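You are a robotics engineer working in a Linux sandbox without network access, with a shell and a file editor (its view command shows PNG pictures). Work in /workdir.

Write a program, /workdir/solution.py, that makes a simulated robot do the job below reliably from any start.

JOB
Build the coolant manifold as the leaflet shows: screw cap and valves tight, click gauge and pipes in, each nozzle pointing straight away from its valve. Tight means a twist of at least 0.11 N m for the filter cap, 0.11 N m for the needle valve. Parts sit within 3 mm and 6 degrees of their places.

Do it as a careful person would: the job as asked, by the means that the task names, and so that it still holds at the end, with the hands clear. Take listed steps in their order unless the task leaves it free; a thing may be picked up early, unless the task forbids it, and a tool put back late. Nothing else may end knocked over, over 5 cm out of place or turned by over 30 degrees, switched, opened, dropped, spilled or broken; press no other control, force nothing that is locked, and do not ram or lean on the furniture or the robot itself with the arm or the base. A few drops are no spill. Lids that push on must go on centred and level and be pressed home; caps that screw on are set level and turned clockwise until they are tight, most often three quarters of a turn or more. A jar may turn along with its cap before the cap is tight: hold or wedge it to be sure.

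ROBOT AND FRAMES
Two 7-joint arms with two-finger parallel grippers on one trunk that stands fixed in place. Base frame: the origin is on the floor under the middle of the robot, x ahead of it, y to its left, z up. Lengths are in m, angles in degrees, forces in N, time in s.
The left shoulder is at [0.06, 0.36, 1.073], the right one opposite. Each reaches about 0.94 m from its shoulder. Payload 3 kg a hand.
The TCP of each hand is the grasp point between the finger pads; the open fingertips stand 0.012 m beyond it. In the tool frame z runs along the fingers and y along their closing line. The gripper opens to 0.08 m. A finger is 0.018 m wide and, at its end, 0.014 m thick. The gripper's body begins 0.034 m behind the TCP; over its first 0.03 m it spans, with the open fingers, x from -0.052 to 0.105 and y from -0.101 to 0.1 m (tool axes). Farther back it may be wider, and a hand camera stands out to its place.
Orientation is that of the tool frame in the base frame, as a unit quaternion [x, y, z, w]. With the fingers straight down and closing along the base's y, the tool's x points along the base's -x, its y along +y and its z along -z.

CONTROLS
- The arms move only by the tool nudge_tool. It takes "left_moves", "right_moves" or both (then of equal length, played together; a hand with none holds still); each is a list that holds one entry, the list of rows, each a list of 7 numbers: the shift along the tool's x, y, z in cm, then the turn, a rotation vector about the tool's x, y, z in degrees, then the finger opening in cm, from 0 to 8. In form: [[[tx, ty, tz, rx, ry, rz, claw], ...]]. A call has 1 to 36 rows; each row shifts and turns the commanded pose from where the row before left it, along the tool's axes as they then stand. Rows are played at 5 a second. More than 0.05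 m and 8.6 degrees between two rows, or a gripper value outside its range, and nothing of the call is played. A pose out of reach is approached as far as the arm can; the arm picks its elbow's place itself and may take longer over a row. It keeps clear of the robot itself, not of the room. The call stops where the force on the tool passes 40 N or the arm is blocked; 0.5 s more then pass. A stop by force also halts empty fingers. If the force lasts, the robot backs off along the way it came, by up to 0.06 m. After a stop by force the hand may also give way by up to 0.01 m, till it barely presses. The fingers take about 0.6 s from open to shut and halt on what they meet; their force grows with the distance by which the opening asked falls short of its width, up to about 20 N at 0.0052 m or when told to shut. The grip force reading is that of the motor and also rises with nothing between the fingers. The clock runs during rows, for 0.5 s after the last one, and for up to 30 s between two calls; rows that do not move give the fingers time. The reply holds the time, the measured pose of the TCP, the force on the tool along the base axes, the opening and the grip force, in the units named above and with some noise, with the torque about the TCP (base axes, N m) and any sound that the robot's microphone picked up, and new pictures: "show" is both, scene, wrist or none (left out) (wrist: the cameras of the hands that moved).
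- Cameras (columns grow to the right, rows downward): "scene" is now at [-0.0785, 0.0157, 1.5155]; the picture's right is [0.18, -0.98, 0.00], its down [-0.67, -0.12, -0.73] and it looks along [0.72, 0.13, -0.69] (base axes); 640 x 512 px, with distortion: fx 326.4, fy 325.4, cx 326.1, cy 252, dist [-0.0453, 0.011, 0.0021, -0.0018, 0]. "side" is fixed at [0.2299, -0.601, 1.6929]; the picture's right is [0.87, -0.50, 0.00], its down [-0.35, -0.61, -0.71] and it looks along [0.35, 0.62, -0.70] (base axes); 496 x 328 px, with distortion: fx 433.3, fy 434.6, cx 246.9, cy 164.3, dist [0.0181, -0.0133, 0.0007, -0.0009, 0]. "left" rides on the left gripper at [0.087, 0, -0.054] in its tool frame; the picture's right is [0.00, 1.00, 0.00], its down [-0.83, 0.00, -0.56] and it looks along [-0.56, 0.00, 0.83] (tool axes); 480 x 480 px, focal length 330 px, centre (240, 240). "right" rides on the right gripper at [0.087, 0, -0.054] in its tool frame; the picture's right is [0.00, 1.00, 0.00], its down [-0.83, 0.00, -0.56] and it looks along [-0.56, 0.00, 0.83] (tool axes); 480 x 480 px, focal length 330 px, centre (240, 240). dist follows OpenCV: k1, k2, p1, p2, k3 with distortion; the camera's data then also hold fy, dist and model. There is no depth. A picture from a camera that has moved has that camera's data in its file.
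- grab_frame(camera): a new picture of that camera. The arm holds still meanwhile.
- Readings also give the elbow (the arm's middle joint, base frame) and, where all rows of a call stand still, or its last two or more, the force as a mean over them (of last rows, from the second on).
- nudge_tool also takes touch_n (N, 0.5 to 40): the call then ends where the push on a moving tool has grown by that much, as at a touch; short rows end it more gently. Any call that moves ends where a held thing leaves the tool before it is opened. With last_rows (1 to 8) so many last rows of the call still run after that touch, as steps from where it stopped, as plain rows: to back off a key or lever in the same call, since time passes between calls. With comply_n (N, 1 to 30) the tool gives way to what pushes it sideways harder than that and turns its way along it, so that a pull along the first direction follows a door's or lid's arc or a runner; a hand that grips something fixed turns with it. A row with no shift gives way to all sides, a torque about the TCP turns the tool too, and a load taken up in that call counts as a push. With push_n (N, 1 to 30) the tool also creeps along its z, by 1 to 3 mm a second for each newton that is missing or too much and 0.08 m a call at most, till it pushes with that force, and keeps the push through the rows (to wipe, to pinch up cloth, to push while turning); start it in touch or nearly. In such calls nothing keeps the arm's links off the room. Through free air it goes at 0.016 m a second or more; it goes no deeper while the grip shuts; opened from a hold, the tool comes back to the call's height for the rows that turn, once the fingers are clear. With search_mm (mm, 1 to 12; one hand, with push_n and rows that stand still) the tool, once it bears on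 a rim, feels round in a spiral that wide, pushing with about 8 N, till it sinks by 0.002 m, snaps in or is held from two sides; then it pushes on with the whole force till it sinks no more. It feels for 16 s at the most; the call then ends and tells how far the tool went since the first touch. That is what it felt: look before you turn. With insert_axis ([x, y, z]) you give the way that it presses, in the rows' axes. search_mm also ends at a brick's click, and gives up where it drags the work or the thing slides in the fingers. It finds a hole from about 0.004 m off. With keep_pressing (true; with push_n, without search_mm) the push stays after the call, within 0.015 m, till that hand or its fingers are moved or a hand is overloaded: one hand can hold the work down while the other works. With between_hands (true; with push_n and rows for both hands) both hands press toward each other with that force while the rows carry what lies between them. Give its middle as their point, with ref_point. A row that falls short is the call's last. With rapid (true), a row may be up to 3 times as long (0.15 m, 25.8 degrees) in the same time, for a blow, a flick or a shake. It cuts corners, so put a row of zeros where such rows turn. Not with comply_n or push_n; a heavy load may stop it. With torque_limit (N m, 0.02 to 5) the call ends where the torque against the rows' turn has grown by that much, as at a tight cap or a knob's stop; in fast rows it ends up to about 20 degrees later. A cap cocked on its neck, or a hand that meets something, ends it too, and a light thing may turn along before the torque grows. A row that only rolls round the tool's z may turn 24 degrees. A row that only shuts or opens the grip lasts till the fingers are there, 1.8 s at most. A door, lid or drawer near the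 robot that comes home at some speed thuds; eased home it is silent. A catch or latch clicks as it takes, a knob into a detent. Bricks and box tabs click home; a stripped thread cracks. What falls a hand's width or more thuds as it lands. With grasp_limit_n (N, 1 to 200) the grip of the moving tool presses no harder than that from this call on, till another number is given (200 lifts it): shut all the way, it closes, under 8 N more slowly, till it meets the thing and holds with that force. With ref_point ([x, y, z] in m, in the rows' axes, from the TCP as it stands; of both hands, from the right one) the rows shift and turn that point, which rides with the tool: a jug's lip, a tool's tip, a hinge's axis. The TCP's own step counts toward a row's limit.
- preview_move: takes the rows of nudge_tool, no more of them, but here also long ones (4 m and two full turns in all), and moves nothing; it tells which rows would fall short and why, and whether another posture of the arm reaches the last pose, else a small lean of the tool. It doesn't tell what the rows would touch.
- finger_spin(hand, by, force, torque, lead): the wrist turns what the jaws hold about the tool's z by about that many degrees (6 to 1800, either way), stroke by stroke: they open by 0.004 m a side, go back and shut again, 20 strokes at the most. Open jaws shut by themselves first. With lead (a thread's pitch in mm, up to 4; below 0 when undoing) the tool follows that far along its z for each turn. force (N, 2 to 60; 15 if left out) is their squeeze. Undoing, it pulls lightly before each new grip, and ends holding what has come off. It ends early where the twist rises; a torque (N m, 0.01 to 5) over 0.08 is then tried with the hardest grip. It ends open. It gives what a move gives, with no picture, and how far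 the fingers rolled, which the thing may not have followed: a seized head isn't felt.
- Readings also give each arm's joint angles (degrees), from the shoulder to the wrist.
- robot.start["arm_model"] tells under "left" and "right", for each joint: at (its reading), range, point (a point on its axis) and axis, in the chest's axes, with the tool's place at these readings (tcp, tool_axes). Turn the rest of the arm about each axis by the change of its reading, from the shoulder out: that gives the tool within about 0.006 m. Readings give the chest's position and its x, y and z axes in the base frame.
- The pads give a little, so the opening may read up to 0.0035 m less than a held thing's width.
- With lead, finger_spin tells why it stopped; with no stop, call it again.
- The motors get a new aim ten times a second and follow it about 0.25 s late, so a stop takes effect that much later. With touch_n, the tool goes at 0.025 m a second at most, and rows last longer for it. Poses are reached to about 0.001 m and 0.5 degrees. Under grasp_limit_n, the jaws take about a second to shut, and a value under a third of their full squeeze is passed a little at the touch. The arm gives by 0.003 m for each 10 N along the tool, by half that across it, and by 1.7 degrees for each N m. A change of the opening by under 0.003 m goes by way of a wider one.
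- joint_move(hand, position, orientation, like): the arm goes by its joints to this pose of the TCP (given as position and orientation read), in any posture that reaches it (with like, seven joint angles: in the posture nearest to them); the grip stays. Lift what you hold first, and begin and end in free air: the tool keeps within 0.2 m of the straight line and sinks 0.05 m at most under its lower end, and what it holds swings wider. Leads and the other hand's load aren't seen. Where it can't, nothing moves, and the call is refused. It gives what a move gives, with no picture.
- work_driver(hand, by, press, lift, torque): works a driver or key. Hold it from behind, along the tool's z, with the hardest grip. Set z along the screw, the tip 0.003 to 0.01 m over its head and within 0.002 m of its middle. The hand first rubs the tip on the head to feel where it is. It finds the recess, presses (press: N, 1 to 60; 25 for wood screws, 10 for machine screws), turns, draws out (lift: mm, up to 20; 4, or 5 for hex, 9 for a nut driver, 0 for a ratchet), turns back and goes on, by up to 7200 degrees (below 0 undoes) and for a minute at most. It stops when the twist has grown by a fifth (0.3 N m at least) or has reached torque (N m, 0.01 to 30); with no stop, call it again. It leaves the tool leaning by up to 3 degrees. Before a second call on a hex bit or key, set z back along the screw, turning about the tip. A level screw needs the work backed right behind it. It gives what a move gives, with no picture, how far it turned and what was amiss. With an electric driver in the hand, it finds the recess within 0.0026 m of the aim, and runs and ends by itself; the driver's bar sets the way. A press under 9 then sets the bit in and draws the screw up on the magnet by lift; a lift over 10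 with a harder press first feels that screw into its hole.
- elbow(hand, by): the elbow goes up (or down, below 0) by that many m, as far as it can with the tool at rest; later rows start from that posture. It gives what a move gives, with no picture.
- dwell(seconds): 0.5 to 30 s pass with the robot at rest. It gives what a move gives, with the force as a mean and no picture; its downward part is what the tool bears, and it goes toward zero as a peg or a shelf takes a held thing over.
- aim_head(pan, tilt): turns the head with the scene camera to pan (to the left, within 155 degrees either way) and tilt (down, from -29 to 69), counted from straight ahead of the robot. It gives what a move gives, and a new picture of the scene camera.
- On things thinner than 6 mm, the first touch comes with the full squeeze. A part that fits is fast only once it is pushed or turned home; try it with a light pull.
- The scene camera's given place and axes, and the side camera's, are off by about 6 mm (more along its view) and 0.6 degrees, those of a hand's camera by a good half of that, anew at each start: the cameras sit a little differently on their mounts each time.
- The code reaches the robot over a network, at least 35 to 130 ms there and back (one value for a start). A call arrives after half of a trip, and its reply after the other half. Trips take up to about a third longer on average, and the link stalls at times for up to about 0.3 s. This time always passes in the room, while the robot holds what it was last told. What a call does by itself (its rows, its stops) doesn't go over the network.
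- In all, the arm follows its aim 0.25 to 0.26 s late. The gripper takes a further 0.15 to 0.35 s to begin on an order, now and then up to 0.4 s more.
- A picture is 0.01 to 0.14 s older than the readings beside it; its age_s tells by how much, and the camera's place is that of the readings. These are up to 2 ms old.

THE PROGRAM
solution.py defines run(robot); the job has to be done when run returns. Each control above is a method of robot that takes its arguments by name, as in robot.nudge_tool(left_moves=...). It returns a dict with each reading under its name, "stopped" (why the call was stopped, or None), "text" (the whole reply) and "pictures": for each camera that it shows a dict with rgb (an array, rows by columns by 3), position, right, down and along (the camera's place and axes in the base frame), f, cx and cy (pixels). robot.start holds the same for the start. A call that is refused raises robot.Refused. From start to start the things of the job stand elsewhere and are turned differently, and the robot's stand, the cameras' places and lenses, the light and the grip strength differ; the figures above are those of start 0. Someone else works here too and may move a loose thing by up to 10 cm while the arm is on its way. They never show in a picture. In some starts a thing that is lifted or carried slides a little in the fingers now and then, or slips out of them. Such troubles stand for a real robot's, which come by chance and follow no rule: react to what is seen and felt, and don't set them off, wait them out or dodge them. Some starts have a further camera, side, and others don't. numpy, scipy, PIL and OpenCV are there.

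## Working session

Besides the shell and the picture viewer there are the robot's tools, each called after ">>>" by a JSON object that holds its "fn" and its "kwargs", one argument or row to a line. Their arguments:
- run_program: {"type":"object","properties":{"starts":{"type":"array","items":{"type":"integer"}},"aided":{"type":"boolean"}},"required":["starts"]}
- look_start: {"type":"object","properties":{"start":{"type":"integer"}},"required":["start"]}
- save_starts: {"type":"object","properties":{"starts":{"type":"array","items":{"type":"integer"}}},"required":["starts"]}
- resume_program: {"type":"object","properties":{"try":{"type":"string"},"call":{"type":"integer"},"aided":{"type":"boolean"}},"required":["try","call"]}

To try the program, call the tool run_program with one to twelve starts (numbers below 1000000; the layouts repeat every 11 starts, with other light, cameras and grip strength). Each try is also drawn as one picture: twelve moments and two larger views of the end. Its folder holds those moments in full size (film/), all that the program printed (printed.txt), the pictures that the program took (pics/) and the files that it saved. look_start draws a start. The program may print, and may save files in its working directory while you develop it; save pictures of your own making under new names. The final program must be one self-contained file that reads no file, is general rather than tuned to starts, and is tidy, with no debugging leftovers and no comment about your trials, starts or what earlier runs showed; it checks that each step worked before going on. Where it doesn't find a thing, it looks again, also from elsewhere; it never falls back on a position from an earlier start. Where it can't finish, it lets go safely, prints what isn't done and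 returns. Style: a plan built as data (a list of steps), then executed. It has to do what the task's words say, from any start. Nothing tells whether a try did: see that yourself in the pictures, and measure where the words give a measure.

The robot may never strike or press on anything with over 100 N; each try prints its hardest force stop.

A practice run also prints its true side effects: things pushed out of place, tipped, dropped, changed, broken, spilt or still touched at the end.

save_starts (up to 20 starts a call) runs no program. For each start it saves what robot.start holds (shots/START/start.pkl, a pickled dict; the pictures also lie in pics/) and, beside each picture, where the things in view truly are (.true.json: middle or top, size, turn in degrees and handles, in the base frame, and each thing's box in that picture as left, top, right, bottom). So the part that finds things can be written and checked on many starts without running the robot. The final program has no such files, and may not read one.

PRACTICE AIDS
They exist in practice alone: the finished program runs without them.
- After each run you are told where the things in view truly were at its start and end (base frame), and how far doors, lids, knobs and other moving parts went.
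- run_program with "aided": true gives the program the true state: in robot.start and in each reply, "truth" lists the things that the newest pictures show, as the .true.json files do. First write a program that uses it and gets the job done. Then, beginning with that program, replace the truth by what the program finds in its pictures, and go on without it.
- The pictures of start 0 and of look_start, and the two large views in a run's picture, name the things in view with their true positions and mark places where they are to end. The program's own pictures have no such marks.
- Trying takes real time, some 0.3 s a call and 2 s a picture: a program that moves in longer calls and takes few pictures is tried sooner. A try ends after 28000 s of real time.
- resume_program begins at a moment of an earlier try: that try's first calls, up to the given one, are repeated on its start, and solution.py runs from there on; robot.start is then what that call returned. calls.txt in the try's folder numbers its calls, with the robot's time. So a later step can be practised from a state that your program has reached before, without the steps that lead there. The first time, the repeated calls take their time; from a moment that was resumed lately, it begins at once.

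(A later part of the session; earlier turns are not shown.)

```bash
cd /workdir; cat src/30_bench.py; cat dev.py; cat stat.sh ed.py t6.py
```

```text
# ---------------------------------------------------------------- what is where, and where a hand can go

HAND = np.array([[(-12, -101, -42), (12, 101, -34)], [(-21, -102, -64), (21, 102, -42)],
                 [(-34, -104, -115), (34, 104, -64)], [(-55, -55, -260), (55, 55, -115)],
                 [(-53, -18, -86), (-20, 18, -44)], [(68, -24, -92), (110, 24, -47)]]) * MM
MOVE_COST, RISE_COST = 3.0, 50.0
BLOCK_LIFT = 10 * MM
PLUMB = np.array([[0, 0, 0], [0, 0, 1.0]])

# frame: the thing's frame on the tool once the pads have shut.
# sure: the grasp tells how the part is turned about its axis, so that the part can be made fast from it.
Grasp = namedtuple("Grasp", "cost arm tool frame width opening sure")
# frame: the held thing's frame on the tool. shape, quality: what the camera saw of it when it was taken.
Held = namedtuple("Held", "arm thing frame width sure shape quality", defaults=(None,) * 4)


def box_gap(frames, box, points):
    """For each frame, the least distance between points and a box that rides in it."""
    if not len(points):
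        return np.full(len(frames), np.inf)
    into, points = np.float32(inverse(frames)), np.float32(points)
    middle, half = np.float32(box.mean(-2)).reshape(-1, 3), np.float32(np.ptp(box, axis=-2) / 2).reshape(-1, 3)
    gaps = []
    for chunk in np.array_split(into, 1 + len(into) * len(points) // 100000):
        local = chunk[:, :3, :3] @ points.T + chunk[:, :3, 3:]
        gaps.append(np.min([(np.maximum(abs(local - m[:, None]) - h[:, None], 0) ** 2).sum(1).min(1, initial=9)
                            for m, h in zip(middle, half)], 0))
    return np.sqrt(np.concatenate(gaps))


def lowest(frames, box):
    """For each frame, the height of the lowest corner of its boxes above the table."""
    up = frames[:, 2, :3]
    middle, half = box.mean(-2).reshape(-1, 3), np.ptp(box, axis=-2).reshape(-1, 3) / 2
    return (up @ middle.T - abs(up) @ half.T).min(1) + frames[:, 2, 3] - TABLE_Z


def hand_boxes(opening):
    finger = np.array([[(-9.5, 0, -12), (9.5, 15, 12.3)], [(-11, 2, -34), (11, 27, -12)]]) * MM + LEFT * opening / 2
    return np.vstack([HAND, finger, finger * [1, -1, 1]])


def hand_gap(tools, opening, points, arm=None):
    """For each tool pose, the room between points and the hand, with the wrist if the arm is given."""
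    if len(tools) and len(points):
        middle = tools[:, :3, 3].mean(0)
        points = points[np.linalg.norm(points - middle, axis=1) < 0.33 + np.linalg.norm(tools[:, :3, 3] - middle, axis=1).max()]
    gap = box_gap(tools, hand_boxes(opening), points)
    if arm:
        back, z = tools[:, :3, 3] - 0.207 * tools[:, :3, 2], tools[:, :3, 2]
        inward = arm.model.shoulder + 0.15 * UP - back
        wrist = back + 0.088 * unit(inward - z * np.sum(inward * z, 1, keepdims=True))
        gap = np.minimum(gap, np.minimum(box_gap(pose(wrist), np.zeros((2, 3)), points), wrist[:, 2] - TABLE_Z) - 0.06)
    return gap


def clearance(arm, tools, opening, points, held=None, level=0.0):
    """Likewise with what the hand holds, and with the table up to a level."""
    gap = np.minimum(hand_gap(tools, opening, points, arm), lowest(tools, hand_boxes(opening)) - level)
    if held:
        frames, box = tools @ held.frame, held.thing.kind.box
        gap = np.minimum(gap, np.minimum(box_gap(frames, box, points), lowest(frames, box) - level))
    return gap


def lean_of(tools):
    return angle_between(tools[..., :3, 2], -UP)


class Thing:
    """A thing on the table. step is the step whose hole it sits in, sunk how much of its foot is hidden."""

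    def __init__(self, kind, frame=None, sunk=0.0):
        self.kind, self.frame, self.sunk, self.step, self.fast = kind, frame, sunk, None, False

    @property
    def upright(self):
        return angle_between(self.frame[:3, 2], UP) < 12

    @property
    def middle(self):
        return carry(self.frame, self.kind.box.mean(0))


class Bench:
    """What the robot knows of the table, and the plans that follow from it. Nothing here moves."""

    def __init__(self, arms, table, leaflet):
        self.arms, self.table = arms, table
        self.leaflet = np.vstack([leaflet + height * UP for height in np.arange(0.01, 0.32, 0.025)])
        self.block = Thing(BLOCK)
        self.holders = []
        self.unknown = TALL.box[1, 2] + 0.01
        self.parts = [Thing(step.part) for step in PLAN]

    def mounted(self):
        return [part for part in self.parts if part.step]

    def set_block(self, frame):
        for part in self.mounted():
            part.frame = frame @ inverse(self.block.frame) @ part.frame
        self.block.frame = frame

    def block_shape(self, without=None):
        """The block as it looks by now."""
        parts = [part for part in self.mounted() if part is not without]
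        shape = sum((marks for hole, marks in HOLES.items() if all(p.step.hole != hole for p in self.mounted())), BLOCK.shape)
        for part in parts:
            shape += part.kind.shape.above(part.sunk).placed(inverse(self.block.frame) @ part.frame)
        return shape

    def obstacles(self, *without):
        things = [thing for thing in [self.block] + self.holders + self.parts
                  if thing.frame is not None and thing not in without]
        return np.vstack([self.leaflet] + [carry(thing.frame, thing.kind.points) for thing in things])

    def table_margin(self, points):
        return np.min(np.array(TABLE_SIZE) / 2 - abs(carry(inverse(self.table), points.reshape(-1, 3))[:, :2]), 1).reshape(points.shape[:-1])

    def block_margin(self, frames):
        return self.table_margin(carry(frames, np.column_stack(combinations((-115, 115), (-32, 32), [0])) * MM)).min(1)

    def in_the_open(self, place):
        """Whether a place is on the table and not behind the leaflet's foot."""
        hidden = len(self.leaflet) and cv2.pointPolygonTest(cv2.convexHull(np.float32(self.leaflet[:, :2])), tuple(place[:2]), False) > 0
        return self.table_margin(place) > -0.01 and not hidden

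    def route(self, arm, start, goal, opening, points, held=None, highest=0.3):
        """The lowest clear way between two poses, or None. With the block it rather goes round things than over."""
        def room(tools):
            return clearance(arm, tools, opening, points, held)

        def clear(tools):
            off = tools[:, None] - ends
            away = np.linalg.norm(off[..., :2, 3], axis=-1) + 0.05 * np.linalg.norm(off[..., :3, 0], axis=-1)
            return np.all(room(tools) >= np.minimum((at_ends + 0.1 * away).min(1), 8 * MM if with_block else 20 * MM))

        ends, with_block = np.stack([start, goal]), held and held.thing is self.block
        at_ends = 0.8 * room(ends)
        way = arm.between(start, goal, 0.02)
        half = way[len(way) // 2]
        detours = [[], [pose(half[:3, 3], hand_axes(split_axes(half)[1]))]]
        if with_block:
            aside = toward(heading(goal[:3, 3] - start[:3, 3]) + 90)
            detours += [[pose(half[:3, 3] + far * aside, frame[:3, :3])]
                        for far in (0, 0.05, -0.05, 0.11, -0.11) for frame in (start, goal, half)]
        for rise in (0, 0.02, 0.04, 0.06, 0.09, 0.12, 0.16, 0.22, 0.3):
            level = min(start[2, 3], goal[2, 3]) + rise
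            for detour in detours if rise <= highest else ():
                way = [raised(point, level) for point in (start, *detour, goal)]
                if any(self.table_margin(point[:3, 3]) < 0.06 for point in detour) and held:
                    continue
                tools = np.concatenate([arm.between(a, b, 0.015) for a, b in zip(way, way[1:])])
                if clear(tools[::4]) and clear(tools) and np.isfinite(arm.model.strain([*tools[1::2], *way[1:]], 2.0)).all():
                    return way[int(level <= start[2, 3]):] + [goal] * int(level > goal[2, 3])
        return None

    def rate(self, arm, tools, opening, points, rise, gap_needed=2.5 * MM):
        """The cost of poses that the hand comes down to from above; infinite where it can't."""
        cost = np.where(lowest(tools, hand_boxes(opening)) > 1 * MM, arm.model.strain(tools) + arm.doubt(tools), np.inf)
        for height in (0, rise / 3, rise * 2 / 3, rise):
            live = np.flatnonzero(np.isfinite(cost))
            gap = hand_gap(shifted(tools[live], height * UP), opening, points, arm)
            cost[live] += np.where(gap > gap_needed, (0.6 if height else 2.0) * ramp(gap, 10 * MM, 0) ** 2, np.inf)
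        live = np.flatnonzero(np.isfinite(cost))
        cost[live] += 0.3 * arm.model.strain(shifted(tools[live], rise * UP))
        return cost

    def viewpoints(self, arm, target, distance, count, held, off_plumb=32.0, facing=None, unlike=None):
        """Poses from which the hand's camera sees a target, as different as is comfortable."""
        bearing = float(arm.model.bearing(target))
        yaw, lean, span = combinations(bearing + np.arange(-180, 180, 15), (-25, -12, 0, 12, 25, 40), (1, 1.3, 1.7))
        camera = pose(axes=hand_axes(yaw, lean, bearing)) @ CAMERA_MOUNT
        aim = unit(camera[:, :3, 2] - 0.08 * camera[:, :3, 1])
        tools = pose(target - aim * distance * span[:, None] - camera[:, :3, 3], hand_axes(yaw, lean, bearing))
        cost = arm.model.strain(tools) + ((angle_between(aim, -UP) - off_plumb) / 20) ** 2 + (lean / 40) ** 2 + 4 * (span - 1)
        cost += 0 if facing is None else (wrap(yaw - facing) / 40) ** 2
        cost += 0.2 * (wrap(yaw - split_axes(arm.tool)[1]) / 180) ** 2
        live = np.flatnonzero(np.isfinite(cost))
        points = self.obstacles(held.thing) if held else self.obstacles()
        cost[live[clearance(arm, tools[live], OPEN, points, held, self.unknown) < 0.025]] = np.inf
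        chosen = []
        for _ in range(count):
            if unlike is not None:
                cost += 6 * ramp(angle_between(aim, unlike), 48, 0) ** 2
            if np.isfinite(cost.min()):
                chosen.append((cost.min(), tools[cost.argmin()]))
                unlike = aim[cost.argmin()]
                cost[cost.argmin()] = np.inf
        return chosen

    def grasps(self, part, without=(), spare=False):
        """The ways to take a part where it is, the best first; with spare, also the makeshift ones.

        A pipe that stands in a hole turns there as the pads shut, so it can be taken askew.
        """
        kind, frame = part.kind, part.frame
        points, own = self.obstacles(part, *without), carry(frame, kind.points)
        all_round, any_lean = np.arange(0, 360, 15), np.arange(-50, 51, 5)
        if part.upright and kind.bent:
            spout = np.array([[0, kind.box[0, 1], kind.box[1, 2] - 12 * MM], kind.box[1] + 0.06 * UP])
            free = [twist for twist in (0, -12, 12, -24, 24, -36, 36, -50, 50)
                    if not twist or box_gap(frame @ pose(axes=turn(UP, np.linspace(0, twist, 6))), spout, points).min() > 5 * MM]
            holds = [(kind.grip, kind.width, twist, (0, 180), any_lean, abs(twist) / 40) for twist in free]
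        elif part.upright:
            holds = [(kind.grip, kind.width, 0, all_round, (0, -10, 10, -20, 20, -30, 30, -40, 40, -48, 48), 0)]
        elif angle_between(frame[:3, 2], -UP) < 12:
            holds = [(kind.grip, kind.width, 0, all_round, (-45, 45, -25, 25, 0), 0)]
        else:
            main = (UP * max(42 * MM, kind.grip[2] - 18 * MM) if kind.bent else kind.grip, 0, kind.width)
            holds = [(point, width, 0, np.array([0, 180]) + 45 * axis, any_lean, min(rank, 1))
                     for rank, (point, axis, width) in enumerate([main] + kind.spare * spare)]
        found = []
        for play, tight in ((7 * MM, 0.0), (4 * MM, 1.0), (2 * MM, 2.5)):
            for point, width, twist, yaws, leans, extra in holds:
                taken = frame @ pose(axes=turn(UP, twist))
                yaw, lean = combinations(heading(taken[:3, 0 if abs(frame[2, 2]) > 0.95 else 2]) + np.array(yaws), leans)
                axes = hand_axes(yaw, lean)
                opening = width + 2 * MM + 2 * play + 26 * MM * math.tan(math.radians(abs(twist)))
                tools = pose(carry(taken, point) - 4 * MM * axes[:, :, 2], axes)
                tools = shifted(tools, UP * np.maximum(0, 1.6 * MM - lowest(tools, hand_boxes(opening)))[:, None])
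                tilt = angle_between(-axes[:, :, 2], frame[:3, 2])
                base = tight + extra + (np.minimum(tilt, 90) / 40) ** 2 + (lean / 60) ** 2 + 0.5 * (tilt > 5)
                base[hand_gap(tools, opening, own) < 1.5 * MM] = np.inf
                base[abs(carry(inverse(tools), carry(taken, point))[:, [0, 2]]).max(1) > 9 * MM] = np.inf
                if kind.bent and part.upright:
                    base += 0.5 * (axes[:, :, 0] @ taken[:3, 0] > 0)
                elif kind.bent:
                    base[hand_gap(tools, width + 3.4 * MM, own) < 1 * MM] = np.inf
                tools, base = tools[np.isfinite(base)], base[np.isfinite(base)]
                for arm in self.arms:
                    costs = base + self.rate(arm, tools, opening, points, 0.045, min(2.5 * MM, play / 2))
                    found += [Grasp(cost, arm, tool, inverse(tool) @ taken, width, opening, part.upright)
                              for cost, tool in zip(costs, tools) if np.isfinite(cost)]
            if found and min(grasp.cost for grasp in found) < 2.5 + tight:
                break
        return sorted(found, key=lambda grasp: grasp.cost)

    def put_costs(self, arm, part, in_hand, width, frames):
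        """The costs of bringing a held part to each of the frames."""
        tools = frames @ inverse(in_hand)
        cost = self.rate(arm, tools, width + 7 * MM, self.obstacles(part), 0.05, 1.5 * MM)
        return np.where(lean_of(tools) < 62, cost, np.inf)

    def seat_frames(self, step, any_facing=False):
        facings = np.arange(0, 360, 15.0) if step.facing is None or any_facing else np.array([step.facing], float)
        return self.block.frame @ seat(step, step.home, facings)

    def transfer(self, part, grasps, frames):
        """The best grasp that also lets the part down at one of the frames: (cost, grasp), or None."""
        groups = {}
        for grasp in grasps:
            group = groups.setdefault((grasp.arm, grasp.width), {})
            if len(group) * len(frames) < 400:
                group.setdefault(tuple(grasp.frame[:3, 2 * (len(frames) > 1):].ravel().round(2)), grasp)
        plans = []
        for (arm, width), group in groups.items():
            own = list(group.values())
            in_hands = np.repeat([grasp.frame for grasp in own], len(frames), 0)
            cost = self.put_costs(arm, part, in_hands, width, np.tile(frames, (len(own), 1, 1)))
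            plans += [(grasp.cost + best, grasp) for grasp, best in zip(own, cost.reshape(len(own), -1).min(1)) if np.isfinite(best)]
        return min(plans, key=lambda plan: plan[0], default=None)

    def table_frames(self, part, step):
        """Frames for a part on bare places from which it can go on to its seat, in groups, the best first.
< truncated lines 266-286 >
...    yield pose(spots[index] * [1, 1, 0], turn(UP, yaws)) @ shifted(rest, -carry(rest, part.kind.box.mean(0)) * [1, 1, 0])

    def block_costs(self, frames, steps):
        """For frames of the block: the cost of each of the steps to come, infinite where it can't be done."""
        loose = [part for part in self.parts if not part.step and part.frame is not None]
        points = self.obstacles(self.block, *self.mounted())
        tall = points[points[:, 2] > TABLE_Z + 0.07]
        costs, takers = [], {}
        for index, step in enumerate(steps):
            holes = carry(frames, seat(step, 0)[:3, 3])
            part = [part for part in loose if part.kind is step.part][sum(s.part is step.part for s in steps[:index]):][:1]
            gone = [other for other in loose if other.kind in [s.part for s in steps[:index]] and other.kind.bent]
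            gone += [self.block, *self.mounted()]
            grasps = (self.grasps(part[0], gone) or self.grasps(part[0], gone, True)) if part else []
            if step.part.bent and grasps and grasps[0].sure:
                cost = np.full(len(frames), np.inf)
                live = np.flatnonzero(np.isfinite(np.sum(costs, 0))) if costs else np.arange(len(frames))
                others = np.vstack([carry(seat(s, s.home), s.part.points) for s in PLAN[:PLAN.index(step)]] + [BLOCK.points])
                grasps = list({(grasp.arm, *grasp.frame.ravel().round(2)): grasp for grasp in grasps[::-1]}.values())
                grasps.sort(key=lambda grasp: grasp.cost)
                tools = np.array([seat(step, step.home) @ inverse(grasp.frame) for grasp in grasps])
                fits = np.flatnonzero(hand_gap(tools, step.part.width + 7 * MM, others) > 3 * MM)
                for which in fits[:6]:
                    there = frames[live] @ tools[which]
                    arm = grasps[which].arm
                    own = arm.model.strain(there)
                    fine = np.isfinite(own)
                    own[fine] += arm.model.strain(shifted(there[fine], 0.05 * UP))
                    own[fine] += np.where(hand_gap(there[fine], 0.02, tall[::3], arm) > 0.025, 0, np.inf)
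                    cost[live] = np.minimum(cost[live], 0.6 * own + grasps[which].cost - grasps[0].cost)
            else:
                cost = np.min([reach_cost(arm, holes) + min([5.0 if grasps else 0.0] + [g.cost - grasps[0].cost for g in grasps if g.arm is arm])
                               for arm in self.arms], 0)
                room = box_gap(pose(holes), PLUMB, tall[::3])
                cost += np.where(room > 0.115, ramp(room, 0.15, 0.115), np.inf)
            costs.append(cost)
        return np.array(costs).T

    def block_goals(self, steps):
        """Free places for the block, the best first: (frame, the number of steps that it serves, cost).

        Its own place is among them, and comes cheaper by the trouble of a move.
        """
        spots = Patch(self.table @ pose(-0.15 * AHEAD), (0.15, 0.55), 0.025).places.reshape(-1, 3)
        spots = spots[np.isfinite(np.min([reach_cost(arm, spots) for arm in self.arms], 0))]
        index, yaw = combinations(np.arange(len(spots)), heading(self.table[:3, 0]) + np.arange(0, 360, 15))
        frames = pose(spots[index.astype(int)], turn(UP, yaw))
        edge = self.block_margin(frames)
        frames, edge = frames[edge > 0.025], edge[edge > 0.025]
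        points = self.obstacles(self.block, *self.mounted()) * [1, 1, 0] + TABLE_Z * UP
        room = box_gap(frames, BLOCK.box, np.unique((points * 2).round(2) / 2, axis=0))
        trouble = (MOVE_COST + 4 * ramp(room, 0.05, 0.02) ** 2 + 2 * ramp(edge, 0.06, 0.02) ** 2
                   + 4 * np.linalg.norm(frames[:, :3, 3] - self.block.frame[:3, 3], axis=1)
                   + angle_between(frames[:, :3, 0], self.block.frame[:3, 0]) / 180)
        frames = np.concatenate([self.block.frame[None], frames[room > 0.025]])
        left = np.arange(len(steps))[::-1]
        total = np.cumsum(self.block_costs(frames, steps), 1) + (left > 0) * (MOVE_COST + 2 + 0.6 * left)
        total += np.append(0, trouble[room > 0.025])[:, None]
        order = [i for i in np.argsort(total.min(1)) if np.isfinite(total[i].min())]
        return [(frames[i] if i else self.block.frame, total[i].argmin() + 1, total[i].min()) for i in order]

    def block_grasps(self, frame, spots, tilts=(0,)):
        """Grasps across the block at a frame; each tool pose is given on the block."""
        x, z, yaw, lean, tilt = combinations(spots, (19, 27), (0, 180), (0, -12, 12, -22, 22, -32, 32, -42, 42), tilts)
        tools = pose(np.c_[x, 0 * x, z] * MM, turn(AHEAD, tilt) @ hand_axes(yaw, lean))
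        points = np.vstack([self.obstacles(self.block, *self.mounted())]
                           + [carry(frame @ inverse(self.block.frame) @ p.frame, p.kind.points) for p in self.mounted()]
                           + [carry(frame, BLOCK.points)])
        base = (lean / 40) ** 2 + (tilt / 8) ** 2 + (z - 19) / 20 + abs(x - BLOCK_BALANCE) / (40 if len(tilts) > 1 else 6)
        return tools, [base + self.rate(arm, frame @ tools, OPEN, points, 0.06) for arm in self.arms]

    def plan_carry(self, goals):
        """How to lift the block to one of the goals: (grasp, the tool's pose there, steps served), or None."""
        spots = BLOCK_BALANCE + np.array([0, 7, 12] if self.mounted() else [0])
        tools, here = self.block_grasps(self.block.frame, spots)
        points = self.obstacles(self.block, *self.mounted())
        best, plan, tried = np.inf, None, []
        for frame, served, cost in goals:
            if len(tried) > 80 or cost + np.min(here) >= best - 0.3:
                break
            if any(np.abs(frame - other)[:3].dot([0.1, 0.1, 0, 1]).max() < 0.04 for other in tried + [self.block.frame]):
                continue
            tried.append(frame)
            costs = cost + np.array(here) + self.block_grasps(frame, spots)[1]
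            for arm, own in zip(self.arms, costs):
                if own.min() < best:
                    tool = tools[own.argmin()]
                    start, goal = (shifted(place @ tool, BLOCK_LIFT * UP) for place in (self.block.frame, frame))
                    held = Held(arm, self.block, inverse(tool))
                    way = self.route(arm, start, goal, BLOCK.size[1], points, held, min(0.3, (best - own.min()) / RISE_COST))
                    if way:
                        best = own.min() + RISE_COST * (max(point[2, 3] for point in way) - goal[2, 3])
                        plan = Grasp(best, arm, self.block.frame @ tool, held.frame, BLOCK.size[1], OPEN, True), frame @ tool, served
        return plan

    def plan_pull(self):
        """How to draw a block that is too far for lifting nearer: (grasp, the tool's pose then), or None."""
        tools, costs = self.block_grasps(self.block.frame, np.arange(-100, 101, 20), (0, -8, 8, -14, 14))
        points = self.obstacles(self.block, *self.mounted())
        best = (0.015, None)
        for arm, cost in zip(self.arms, costs):
            if np.isfinite(cost.min()):
                tool = self.block.frame @ tools[cost.argmin()]
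                for aside in (0, -25, 25, -50, 50):
                    shifts = toward(arm.model.bearing(self.block.frame[:3, 3]) + 180 + aside) * np.arange(0, 0.091, 0.01)[:, None]
                    frames = shifted(self.block.frame[None].repeat(len(shifts), 0), shifts)
                    room = box_gap(frames, BLOCK.box, points)
                    clear = (room > min(0.015, room[0] - 1 * MM)) & (hand_gap(pose(tool[:3, 3] + shifts, tool[:3, :3]), 0.07, points, arm) > 4 * MM)
                    clear &= np.isfinite(arm.model.strain(pose(tool[:3, 3] + shifts, tool[:3, :3]))) & (self.block_margin(frames) > 0.04)
                    shift = shifts[max(0, np.cumprod(clear).sum() - 1)]
                    gain = np.linalg.norm(shift) * math.cos(math.radians(aside)) / (1 + cost.min() / 10)
                    if gain > best[0]:
                        best = (gain, (Grasp(cost.min(), arm, tool, inverse(tool) @ self.block.frame, BLOCK.size[1], OPEN, False), shifted(tool, shift)))
        return best[1]


def reach_cost(arm, places):
    """The cost of working at places with the fingers straight down."""
    distance = np.linalg.norm((places - arm.model.shoulder)[..., :2], axis=-1)
    return np.where((distance > 0.36) & (distance < 0.765), 1.5 * ramp(distance, 0.68, 0.765) ** 2 + ramp(distance, 0.5, 0.36), np.inf)


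"""offline helpers"""
import sys,glob,json,time; sys.path.insert(0,'/workdir')
from geo import load
import sol
from sol import *
from mont import mont
class FArm:
    def __init__(s,side): s.side=side; s.mount=CAMERA_MOUNT.copy(); s.width=OPEN
def mk(f,arm=None,gap=None):
    p=load(f)
    if arm: arm.tool=View(p).given@inverse(CAMERA_MOUNT); arm.tool=arm.tool@pose(getattr(arm,'off',np.zeros(3)))
    v=View(p,arm); v.rgb=p['rgb']; v.name=f.split('/')[-1][:-4]
    if gap is not None: v.gap=gap
    return v
def truth(layout):
    things={}
    for f in glob.glob(f'/workdir/shots/{layout%11}/pics/*.true.json'):
        for t in json.load(open(f))['things']: things[(t['name'],tuple(t['centre']))]=t
    return list(things.values())
def draw(view,items,scale=2,crop=True,reach=1):
    im=cv2.resize(np.ascontiguousarray(view.rgb[:,:,::-1]),None,fx=scale,fy=scale,interpolation=cv2.INTER_CUBIC); A=[]
    im=np.clip((im/255.)**.75*255,0,255).astype(np.uint8)
    for shape,frame in items:
        P,px,n,c=match_edges(shape,frame,view,reach*MM); q=view.project(carry(frame,P)); A.append(q)
        for a,b,w in zip(q,px,c):
            ok=w*np.exp(-(np.linalg.norm(a-b)/1.2)**2)>.5
            cv2.circle(im,tuple(np.int32((a+.5)*scale*4-2)),4,(0,255,0) if ok else (255,0,255),-1,cv2.LINE_AA,2)
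    A=np.vstack(A)
    if crop and len(A):
        lo=np.maximum(A.min(0)-12,0)*scale; hi=(A.max(0)+12)*scale; im=im[int(lo[1]):int(hi[1]),int(lo[0]):int(hi[0])]
    return np.ascontiguousarray(im[::-1,::-1])
import pickle
class FakeRobot:
    def __init__(s,layout): s.start=pickle.load(open(f'/workdir/shots/{layout}/start.pkl','rb'))
def fake_bench(layout):
    rb=FakeRobot(layout); arms=[Arm(rb,k) for k in('left','right')]
    T,leaf=find_table(mk(f'/workdir/runs/008_start{layout+11}/pics/011_scene.png'))
    b=Bench(arms,T,leaf); TR=truth(layout); feet=[]
    for x in TR:
        c=np.array(x['centre']); F=pose([*c[:2],.74],turn(UP,x['yaw']))
        if 'block' in x['name']: b.block.frame=F@pose([.0155,0,0])
        elif x['name']=='valve holder': b.holders.append(Thing(VALVE_HOLDER,F))
        elif 'holder' not in x['name']:
            p=[p for p in b.parts if p.kind.name==x['name'] and p.frame is None][0]
            if p.kind.bent: p.frame=F@pose([0,0,.006],turn(UP,-90))@pose([-.0235,0,0]); feet.append(p.frame[:3,3])
            elif x['tilt']>20:
                r=[r for r,k in p.kind.rests if abs(angle_between(r[:3,2],UP)-x['tilt'])<6][0]; az={3:-15,10:60}[layout] if c[1]>.4 else 200
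                p.frame=pose([*c[:2],0],turn(UP,az+90))@shifted(r,-carry(r,p.kind.box.mean(0))*[1,1,0])
            else: p.frame=F
    feet=np.array(feet); d=feet[feet[:,1].argmax()]-feet[feet[:,1].argmin()]
    b.holders.append(Thing(PIPE_HOLDER,pose([*feet.mean(0)[:2],.74],turn(UP,heading(d)))))
    if len(b.holders)<2: b.holders.append(Thing(VALVE_HOLDER,pose([.765,-.245,.74],turn(UP,45))))
    return b
def plot(b,extra=[]):
    im=np.zeros((300,420,3),np.uint8); I=inverse(b.table)
    def dot(P,c):
        for x,y,_ in carry(I,P): cv2.circle(im,(int(210-y*333),int(130-x*333)),0,c,-1)
    dot(b.obstacles(),(200,200,200)); dot(carry(b.table,np.array([(x,y,0) for x in(-.35,.35) for y in np.arange(-.6,.6,.01)])),(0,100,0))
    for P,c in extra: dot(P,c)
    return im
def dumps(run):
    out=[]
    with open(f'{run}/dump.pkl','rb') as f:
        while True:
            try: out.append(pickle.load(f))
            except EOFError: break
    views=[]
    for f in sorted(glob.glob(f'{run}/pics/*_left.png')+glob.glob(f'{run}/pics/*_right.png')):
        j=json.load(open(f[:-4]+'.json')); views.append((f,np.array(j['position'])))
    for d in out:
        c=d.get("given",d["tool"]@CAMERA_MOUNT)[:3,3]
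        f=min(views,key=lambda v:np.linalg.norm(v[1]-c))[0] if 'n' not in d else views[d['n']+2][0]
        a=FArm(d['side']); a.mount=d['mount']; a.width=d['gap']; j=load(f); a.off=(inverse(View(j).given@inverse(CAMERA_MOUNT))@d['tool'])[:3,3]; d['file']=f; d['arm']=a
    return out
def dview(d): return mk(d['file'],d['arm'])
KINDS={k.name:k for k in (VALVE,GAUGE,STRAINER,CAP,SHORT,MIDDLE,TALL)}
# per part: grasp lean, held shift, down, searched, in, off
for d in runs/$1_start*; do echo "== ${d#runs/}"; awk '
$2=="grasp"{g=$4" l"$5} $2=="held"{h=$3"/"$4" "$5$6$7} $2=="down"{d=d" "$3} $2=="searched"{d=d" s"$3} $2=="in"{d=d" in"$3$4} $2=="off"{o=$4} $2=="SETBACK"{d=d" !"}
$2=="Done:"{ if ($0 ~ pat) printf "%s %s: %s held %s |%s | yaw %.1f\n",$4,$5,g,h,d,o; d=""}' pat="${2:-pipe}" $d/log.txt; done

def sub(p,pairs):
    p='/workdir/src/'+p
    s=open(p).read()
    for a,b in pairs:
        assert s.count(a)==1,(p,a,s.count(a))
        s=s.replace(a,b)
    open(p,'w').write(s)
def cut(p,a,b,new):
    p='/workdir/src/'+p
    s=open(p).read(); i=s.index(a); j=s.index(b,i+1) if b else len(s); open(p,'w').write(s[:i]+new+s[j:])
import sys; sys.path.insert(0,'/workdir')
from dev import *
sol.log=lambda *a:None
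for L in map(int,sys.argv[1:]):
    b=fake_bench(L); B=Builder.__new__(Builder); B.bench=b; t=time.time(); b.unknown=.045
    if L==5: b.arms=b.arms[1:]
    for p in b.parts:
        if p.kind.bent: p.sunk=.02
    todo=list(PLAN); out=[]
    for _ in range(6):
        if not todo: break
        goals=b.block_goals(todo); c=None if goals and goals[0][0] is b.block.frame else b.plan_carry(goals)
        st=[s for f,s,_ in goals if f is b.block.frame]
        if c:
            g,goal,served=c; F=goal@inverse(g.tool)@b.block.frame
            out.append('| carry %.1f %s x%.0f l%.0f -> %s %.0f:'%(g.cost,g.arm.side[0],(inverse(b.block.frame)@g.tool)[0,3]*1000,lean_of(g.tool),F[:2,3].round(2),heading(F[:3,0]))); b.set_block(F)
        elif st: served=st[0]; out.append('| stay')
        else:
            p=b.plan_pull()
            if not p: out.append('STUCK'); break
            d=p[1][:3,3]-p[0].tool[:3,3]; b.set_block(shifted(b.block.frame,d)); out.append('| pull %s'%d[:2].round(2)); continue
        for s in todo[:served]:
            p=[p for p in b.parts if p.kind is s.part and not p.step][0]
            g=B.choose_grasp(p,s)
            direct=g and np.isfinite(b.put_costs(g.arm,p,g.frame,g.width,b.seat_frames(s)).min())
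            out.append('%s%.1f/%d%s%s'%(g.arm.side[0],g.cost,lean_of(g.tool),'' if g.sure else '?','' if direct else '*') if g else 'NONE')
            p.step=s; B.seat_part(p,s.home)
        todo=todo[served:]
    print(L,*out,'t%.0f'%(time.time()-t),flush=True)
```

```bash
cd /workdir; sed -n 262,290p src/30_bench.py; echo ......; sed -n 260,272p src/20_view.py; for s in 25 28; do echo "=== $s"; cat runs/015_start$s/printed.txt; grep -v "go joints\|go swing" runs/015_start$s/log.txt | tail -90; done
```

```text
        return min(plans, key=lambda plan: plan[0], default=None)

    def table_frames(self, part, step):
        """Frames for a part on bare places from which it can go on to its seat, in groups, the best first.

        It is stood up if it can stand; else it is laid with its foot away from the robot.
        """
        spots = Patch(self.table, np.array(TABLE_SIZE) / 2 - 0.08, 0.03).places.reshape(-1, 3)
        points = self.obstacles(part)
        room = box_gap(pose(spots), PLUMB, points)
        tall = box_gap(pose(spots), PLUMB, points[points[:, 2] > TABLE_Z + 0.05])
        hole = carry(self.block.frame, seat(step, 0)[:3, 3])
        costs = np.array([reach_cost(arm, spots) + reach_cost(arm, hole) for arm in self.arms])
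        cost = costs.min(0) + np.where(room > 0.06, 2 * ramp(room, 0.11, 0.05) + 2 * ramp(tall, 0.2, 0.1), np.inf)
        cost += 4 * np.linalg.norm(spots - part.middle, axis=1)
        chosen = []
        while len(chosen) < 5 and np.isfinite(cost.min()):
            chosen.append(cost.argmin())
            cost[np.linalg.norm(spots - spots[chosen[-1]], axis=1) < 0.07] = np.inf
        rests = [rest for rest, _ in part.kind.rests if rest[2, 2] > -0.5]
        for rest, index in itertools.product(rests, chosen):
            yaws = np.arange(0, 360, 15.0)
            if rest[2, 2] < 0.99:
                yaws = self.arms[costs[:, index].argmin()].model.bearing(spots[index]) + 180 - heading(rest[:3, 2]) + np.arange(-60, 61, 15)
            yield pose(spots[index] * [1, 1, 0], turn(UP, yaws)) @ shifted(rest, -carry(rest, part.kind.box.mean(0)) * [1, 1, 0])

    def block_costs(self, frames, steps):
        """For frames of the block: the cost of each of the steps to come, infinite where it can't be done."""
        loose = [part for part in self.parts if not part.step and part.frame is not None]
......
        fits[kind, x] = fit_shape(shape, best_turned(shape, frames, views), views, [4, 4, 0.5, 0.5, 0.5, 8], (5, 3, 2, 1, 1))
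    holes = max(itertools.permutations((-55, 0, 55), len(kinds)), key=lambda xs: sum(fits[pair][1] for pair in zip(kinds, xs)))
    return [fits[pair] for pair in zip(kinds, holes)]


def sight_block(shape, frame, view):
    """Points of the block and their pixels, free of the camera's calibration; None if it isn't clear."""
    frame, _ = fit_shape(shape, frame, [view], [20, 20, 0, 0, 0, 8], (8, 5, 3, 2))
    frame, quality = fit_shape(shape, frame, [view], [8, 8, 8, 2, 2, 2], (2, 1, 1))
    points = np.array([(x, y, 30) for x, y in [*HOLES, (-90, 0)]]) * MM
    points = points[view.sees(carry(frame, points))]
    return (view, points, view.project(carry(frame, points))) if quality > 0.5 and len(points) > 4 else None

=== 25
  setback: the right arm stopped: stopped in row 8 (right hand): the held thing left the tool
  setback: the right arm stopped: stopped in row 1 (right hand): the held thing left the tool
Not done: click the middle pipe in; click the tall pipe in
1725 set down [788.8 -333.0 746.6 y107.9 t90.0]
1725 go right [721.8 -354.2 776.1 y-161.9 t172.8] [776]
1730 held 0.401 0.399 [0.0, 0.0, 0.3] 0
1735 feel stopped in row 11 (r [-0.7, 0.0, 0.1]
1740 go right [724.2 -295.6 901.1 y107.9 t180.0] [901]
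1743 elbow [36.0, 38.0, -35.0, 99.0, 26.0, 52.0, 62.0] 1.36e+03
1744 ELBOW [15.0, 32.0, -11.0, 100.0, 7.0, 48.0, 73.0] None 1.37e+03
1746 middle nozzle pipe 0.544 [787.5 -334.6 746.6 y106.9 t90.0] [788.8 -333.0 746.6 y107.9 t90.0]
1746 go right [720.8 -354.8 800.4 y-163.1 t170.0] [800]
1751 middle nozzle pipe 0.628 [787.1 -332.8 751.0 y109.4 t94.5] [787.5 -334.6 746.6 y106.9 t90.0]
1751 grasp 4.53 right 10 False 0.0072
1754 feel None [-0.5, -0.4, -0.3]
1757 closed 0.534 0.0066 36.2 [0.4, -0.3, 0.0] 0.000947
1759 set down [788.7 -318.5 746.6 y122.9 t90.0]
1759 go right [729.8 -355.5 776.6 y-146.8 t173.7] [776]
1762 held 0.492 0.534 [-0.0, -0.0, 0.1] 0
1768 feel stopped in row 6 (ri [-0.3, -0.2, -0.2]
1773 go right [751.3 -352.8 901.1 y-57.1 t180.0] [901]
1778 elbow [-22.0, 39.0, 28.0, 92.0, -21.0, 54.0, -110.0] 1.4e+03
1779 ELBOW [-16.0, 37.0, 20.0, 93.0, -15.0, 52.0, -114.0] None 1.4e+03
1780 middle nozzle pipe 0.687 [787.6 -317.6 746.6 y124.7 t90.0] [788.7 -318.5 746.6 y122.9 t90.0]
1780 go right [730.4 -357.4 800.4 y-145.3 t170.0] [800]
1784 middle nozzle pipe 0.657 [787.6 -319.4 750.8 y123.5 t94.1] [787.6 -317.6 746.6 y124.7 t90.0]
1784 grasp 4.54 right 10 False 0.0072
1787 feel None [-0.9, -1.0, 0.8]
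1791 closed 0.447 0.0065 36.1 [1.4, -0.2, 0.0] 0.00182
1793 set down [788.7 -318.5 746.6 y122.9 t90.0]
1793 go right [729.4 -355.9 777.0 y-146.8 t173.6] [776]
1797 held 0.425 0.447 [-0.0, 0.0, 0.2] 0
1801 feel stopped in row 8 (ri [-1.1, -0.2, -0.3]
1806 go right [751.3 -352.8 901.1 y-57.1 t180.0] [901]
1811 middle nozzle pipe 0.679 [787.3 -317.8 746.6 y125.1 t90.0] [788.7 -318.5 746.6 y122.9 t90.0]
1811 go right [730.3 -357.9 800.4 y-144.9 t170.0] [800]
1816 middle nozzle pipe 0.647 [787.2 -319.0 749.5 y124.0 t93.3] [787.3 -317.8 746.6 y125.1 t90.0]
1816 grasp 4.54 right 10 False 0.0072
1819 feel None [-0.2, 0.1, 0.1]
1821 closed 0.448 0.0064 36.1 [0.8, -0.2, -0.0] 0.000503
1824 set down [788.7 -318.5 746.6 y122.9 t90.0]
1824 go right [729.2 -356.1 776.8 y-146.7 t172.5] [776]
1827 held 0.434 0.448 [0.0, -0.0, 0.4] 0
1836 feel stopped in row 9 (ri [-0.5, -0.1, 0.5]
1841 go right [751.3 -352.8 901.1 y-57.1 t180.0] [901]
1848 middle nozzle pipe 0.681 [787.8 -316.0 746.6 y125.0 t90.0] [788.7 -318.5 746.6 y122.9 t90.0]
1848 go right [730.7 -356.0 800.4 y-145.0 t170.0] [800]
1852 middle nozzle pipe 0.662 [787.8 -317.6 750.0 y123.8 t93.4] [787.8 -316.0 746.6 y125.0 t90.0]
1852 grasp 4.54 right 10 False 0.0072
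1856 feel None [0.2, 0.0, -0.5]
1863 closed 0.434 0.0063 35.9 [0.6, -0.1, 0.0] 0.000644
1865 set down [788.8 -333.0 746.6 y107.9 t90.0]
1865 go right [722.4 -353.8 775.9 y-161.8 t173.0] [775]
1868 held 0.443 0.434 [-0.0, -0.1, 0.7] 0
1879 feel stopped in row 9 (ri [0.3, 0.6, -0.1]
1884 go right [724.2 -295.6 901.1 y107.9 t180.0] [901]
1888 elbow [26.0, 34.0, -24.0, 99.0, 17.0, 50.0, 67.0] 1.5e+03
1888 ELBOW [17.0, 33.0, -13.0, 99.0, 9.0, 49.0, 72.0] None 1.5e+03
1889 middle nozzle pipe 0.542 [788.0 -335.6 746.6 y106.4 t90.0] [788.8 -333.0 746.6 y107.9 t90.0]
1890 go right [721.2 -355.3 800.4 y-163.6 t170.0] [800]
1893 middle nozzle pipe 0.635 [787.5 -333.1 751.5 y109.0 t94.3] [788.0 -335.6 746.6 y106.4 t90.0]
1893 grasp 4.53 right 10 False 0.0072
1897 feel None [0.4, -0.1, -0.7]
1901 closed 0.479 0.0066 35.8 [0.1, -0.2, -0.1] 0.00473
1903 set down [788.7 -318.5 746.6 y122.9 t90.0]
1903 go right [730.2 -355.5 775.4 y-146.8 t173.6] [775]
1907 held 0.459 0.479 [0.0, -0.0, -0.0] 0
1912 feel stopped in row 8 (ri [-0.4, 0.1, -0.5]
1916 go right [751.3 -352.8 901.1 y-57.1 t180.0] [901]
1921 elbow [-22.0, 39.0, 27.0, 92.0, -20.0, 53.0, -110.0] 1.53e+03
1922 ELBOW [-15.0, 37.0, 18.0, 93.0, -13.0, 52.0, -114.0] None 1.53e+03
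1923 middle nozzle pipe 0.674 [787.4 -318.1 746.6 y125.3 t90.0] [788.7 -318.5 746.6 y122.9 t90.0]
1923 go right [730.5 -358.4 800.4 y-144.7 t170.0] [800]
1927 middle nozzle pipe 0.649 [787.3 -319.4 749.9 y124.3 t93.4] [787.4 -318.1 746.6 y125.3 t90.0]
1927 grasp 4.54 right 10 False 0.0072
1932 feel None [0.1, 0.2, 0.0]
1936 closed 0.477 0.0066 36 [0.5, -0.1, -0.1] 0.00355
1938 set down [788.8 -333.0 746.6 y107.9 t90.0]
1938 go right [721.8 -354.1 775.9 y-161.8 t173.0] [775]
1943 held 0.411 0.477 [0.0, -0.0, -0.1] 0
1950 feel stopped in row 9 (ri [0.1, 0.5, -0.7]
1957 go right [743.8 -356.4 901.1 y-72.1 t180.0] [901]
1962 middle nozzle pipe 0.67 [789.2 -331.5 746.6 y110.3 t90.0] [788.8 -333.0 746.6 y107.9 t90.0]
1962 go right [723.8 -355.7 800.4 y-159.7 t170.0] [800]
1966 middle nozzle pipe 0.648 [788.6 -333.3 750.8 y109.1 t94.0] [789.2 -331.5 746.6 y110.3 t90.0]
1966 grasp 4.53 right 10 False 0.0072
1970 feel None [-0.3, -0.4, 0.4]
1976 closed 0.425 0.0065 35.9 [0.8, -0.2, -0.1] 0.00398
1978 set down [788.8 -333.0 746.6 y107.9 t90.0]
1978 go right [722.1 -353.8 776.5 y-161.8 t173.2] [776]
1982 held 0.39 0.425 [0.0, 0.0, 0.1] 0
1987 feel stopped in row 8 (ri [0.0, -1.2, 0.0]
1990 go right [679.8 -354.3 1030.0 y-161.9 t180.0] [1030]
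=== 28
  setback: the right arm stopped: stopped in row 8 (right hand): the held thing left the tool
  setback: the short nozzle pipe is not to be found
  setback: the short nozzle pipe is not to be found
  setback: the short nozzle pipe is not to be found
  setback: the short nozzle pipe is not to be found
  setback: the short nozzle pipe is not to be found
Not done: click the short pipe in; click the middle pipe in; click the tall pipe in
1542 block 0.747 [687.9 162.9 740.0 y105.5 t0.0] [687.7 162.7 740.0 y105.5 t0.0]
1543 go right [533.0 40.6 1030.0 y-156.2 t180.0] [1030]
1550 go left [663.1 633.9 1028.7 y-172.6 t180.0] [1028]
1553 go left [721.8 448.9 1042.1 y-172.3 t168.0] [1042]
1557 go left [724.9 242.8 1041.4 y-172.7 t168.0] [1041]
1562 go left [673.1 57.7 1028.7 y-172.4 t180.0] [1028]
1566 go left [617.2 87.7 1030.0 y-172.5 t180.0] [1030]
1573 go right [675.9 -127.9 1028.7 y-176.4 t180.0] [1028]
1576 go right [734.9 -316.5 1042.1 y-176.3 t168.0] [1042]
1581 block 0.758 [687.8 163.0 740.0 y105.6 t0.0] [687.9 162.9 740.0 y105.5 t0.0]
1591 go right [678.6 -320.1 1030.0 y-176.4 t180.0] [1030]
1603 go left [697.9 573.3 1028.7 y-127.6 t180.0] [1028]
1606 go left [701.6 381.1 1028.7 y-127.3 t180.0] [1028]
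1610 go left [704.1 189.7 1028.7 y-128.0 t180.0] [1028]
1614 go left [708.2 -2.8 1028.7 y-127.4 t180.0] [1028]
1617 go left [653.8 -151.8 1018.2 y-139.0 t168.0] [1018]
1621 go left [528.9 -45.8 1030.0 y-139.3 t180.0] [1030]
1629 go right [710.1 -382.8 1028.7 y-131.3 t180.0] [1028]
1633 block 0.713 [687.5 163.2 740.0 y105.5 t0.0] [687.8 163.0 740.0 y105.6 t0.0]
1643 go right [679.5 -381.9 1030.0 y-131.5 t180.0] [1030]
1652 go left [698.2 718.2 1028.7 y127.4 t180.0] [1028]
1655 go left [701.2 526.0 1028.7 y127.7 t180.0] [1028]
1659 go left [705.4 334.7 1028.7 y127.0 t180.0] [1028]
1663 go left [708.0 142.1 1028.7 y127.6 t180.0] [1028]
1668 go left [707.5 -53.0 1028.7 y130.7 t180.0] [1028]
1671 go left [583.5 27.6 1030.0 y130.3 t180.0] [1030]
1678 go right [701.8 -253.9 1028.7 y138.7 t180.0] [1028]
1683 block 0.726 [687.9 162.4 740.0 y105.6 t0.0] [687.5 163.2 740.0 y105.5 t0.0]
1693 SETBACK the short nozzle pipe is not to be found
1704 go right [626.6 118.6 982.7 y-156.2 t180.0] [982]
1708 block 0.743 [687.8 163.1 740.0 y105.4 t0.0] [687.9 162.4 740.0 y105.6 t0.0]
1709 go right [534.4 39.0 1030.0 y-156.2 t180.0] [1030]
1715 go left [663.1 633.9 1028.7 y-172.6 t180.0] [1028]
1718 go left [721.8 448.9 1042.1 y-172.3 t168.0] [1042]
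1722 go left [724.9 242.8 1041.4 y-172.7 t168.0] [1041]
1725 go left [673.1 57.7 1028.7 y-172.4 t180.0] [1028]
1729 go left [616.1 85.5 1030.0 y-172.4 t180.0] [1030]
1735 go right [675.9 -127.9 1028.7 y-176.4 t180.0] [1028]
1738 go right [734.9 -316.5 1042.1 y-176.3 t168.0] [1042]
1743 block 0.748 [687.7 162.9 740.0 y105.6 t0.0] [687.8 163.1 740.0 y105.4 t0.0]
1754 go right [678.5 -319.5 1030.0 y-176.0 t180.0] [1030]
1763 go left [697.9 573.3 1028.7 y-127.6 t180.0] [1028]
1766 go left [701.6 381.1 1028.7 y-127.3 t180.0] [1028]
1770 go left [704.1 189.7 1028.7 y-128.0 t180.0] [1028]
1774 go left [708.2 -2.8 1028.7 y-127.4 t180.0] [1028]
1778 go left [653.8 -151.8 1018.2 y-139.0 t168.0] [1018]
1781 go left [530.8 -43.6 1030.0 y-139.0 t180.0] [1030]
1788 go right [710.1 -382.8 1028.7 y-131.3 t180.0] [1028]
1793 block 0.736 [687.4 163.4 740.0 y105.6 t0.0] [687.7 162.9 740.0 y105.6 t0.0]
1800 go right [679.5 -380.3 1030.0 y-131.2 t180.0] [1030]
1809 go left [698.2 718.2 1028.7 y127.4 t180.0] [1028]
1812 go left [701.2 526.0 1028.7 y127.7 t180.0] [1028]
1816 go left [705.4 334.7 1028.7 y127.0 t180.0] [1028]
1820 go left [708.0 142.1 1028.7 y127.6 t180.0] [1028]
1823 go left [707.5 -53.0 1028.7 y130.7 t180.0] [1028]
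1826 go left [582.8 26.5 1030.0 y130.8 t180.0] [1030]
1833 go right [701.8 -253.9 1028.7 y138.7 t180.0] [1028]
1837 block 0.729 [687.9 162.4 740.0 y105.6 t0.0] [687.4 163.4 740.0 y105.6 t0.0]
1847 SETBACK the short nozzle pipe is not to be found
1858 go right [626.6 118.6 982.7 y-156.2 t180.0] [982]
1863 block 0.736 [687.9 162.9 740.0 y105.5 t0.0] [687.9 162.4 740.0 y105.6 t0.0]
1863 go right [534.4 39.0 1030.0 y-156.1 t180.0] [1030]
1869 go left [663.1 633.9 1028.7 y-172.6 t180.0] [1028]
1872 go left [721.8 448.9 1042.1 y-172.3 t168.0] [1042]
1876 go left [724.9 242.8 1041.4 y-172.7 t168.0] [1041]
1879 go left [673.1 57.7 1028.7 y-172.4 t180.0] [1028]
1883 go left [616.5 86.4 1030.0 y-172.5 t180.0] [1030]
1889 go right [675.9 -127.9 1028.7 y-176.4 t180.0] [1028]
1892 go right [734.9 -316.5 1042.1 y-176.3 t168.0] [1042]
1897 block 0.734 [687.8 162.9 740.0 y105.6 t0.0] [687.9 162.9 740.0 y105.5 t0.0]
1904 go right [678.6 -320.5 1030.0 y-176.1 t180.0] [1030]
1916 go left [697.9 573.3 1028.7 y-127.6 t180.0] [1028]
1919 go left [701.6 381.1 1028.7 y-127.3 t180.0] [1028]
1924 go left [704.1 189.7 1028.7 y-128.0 t180.0] [1028]
1928 go left [708.2 -2.8 1028.7 y-127.4 t180.0] [1028]
1933 go left [653.8 -151.8 1018.2 y-139.0 t168.0] [1018]
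1936 go left [530.0 -44.6 1030.0 y-139.4 t180.0] [1030]
1945 go right [710.1 -382.8 1028.7 y-131.3 t180.0] [1028]
1950 block 0.721 [687.4 163.1 740.0 y105.5 t0.0] [687.8 162.9 740.0 y105.6 t0.0]
1959 go right [679.5 -381.0 1030.0 y-131.4 t180.0] [1030]
1970 go left [698.2 718.2 1028.7 y127.4 t180.0] [1028]
1973 go left [701.2 526.0 1028.7 y127.7 t180.0] [1028]
1977 go left [705.4 334.7 1028.7 y127.0 t180.0] [1028]
1982 go left [708.0 142.1 1028.7 y127.6 t180.0] [1028]
1986 go left [707.5 -53.0 1028.7 y130.7 t180.0] [1028]
1990 go left [583.4 27.4 1030.0 y131.0 t180.0] [1030]
2001 go right [701.8 -253.9 1028.7 y138.7 t180.0] [1028]
2005 block 0.71 [687.8 162.4 740.0 y105.5 t0.0] [687.4 163.1 740.0 y105.5 t0.0]
2015 SETBACK the short nozzle pipe is not to be found
2015 go right [671.5 -258.4 1030.0 y138.7 t180.0] [1030]
```

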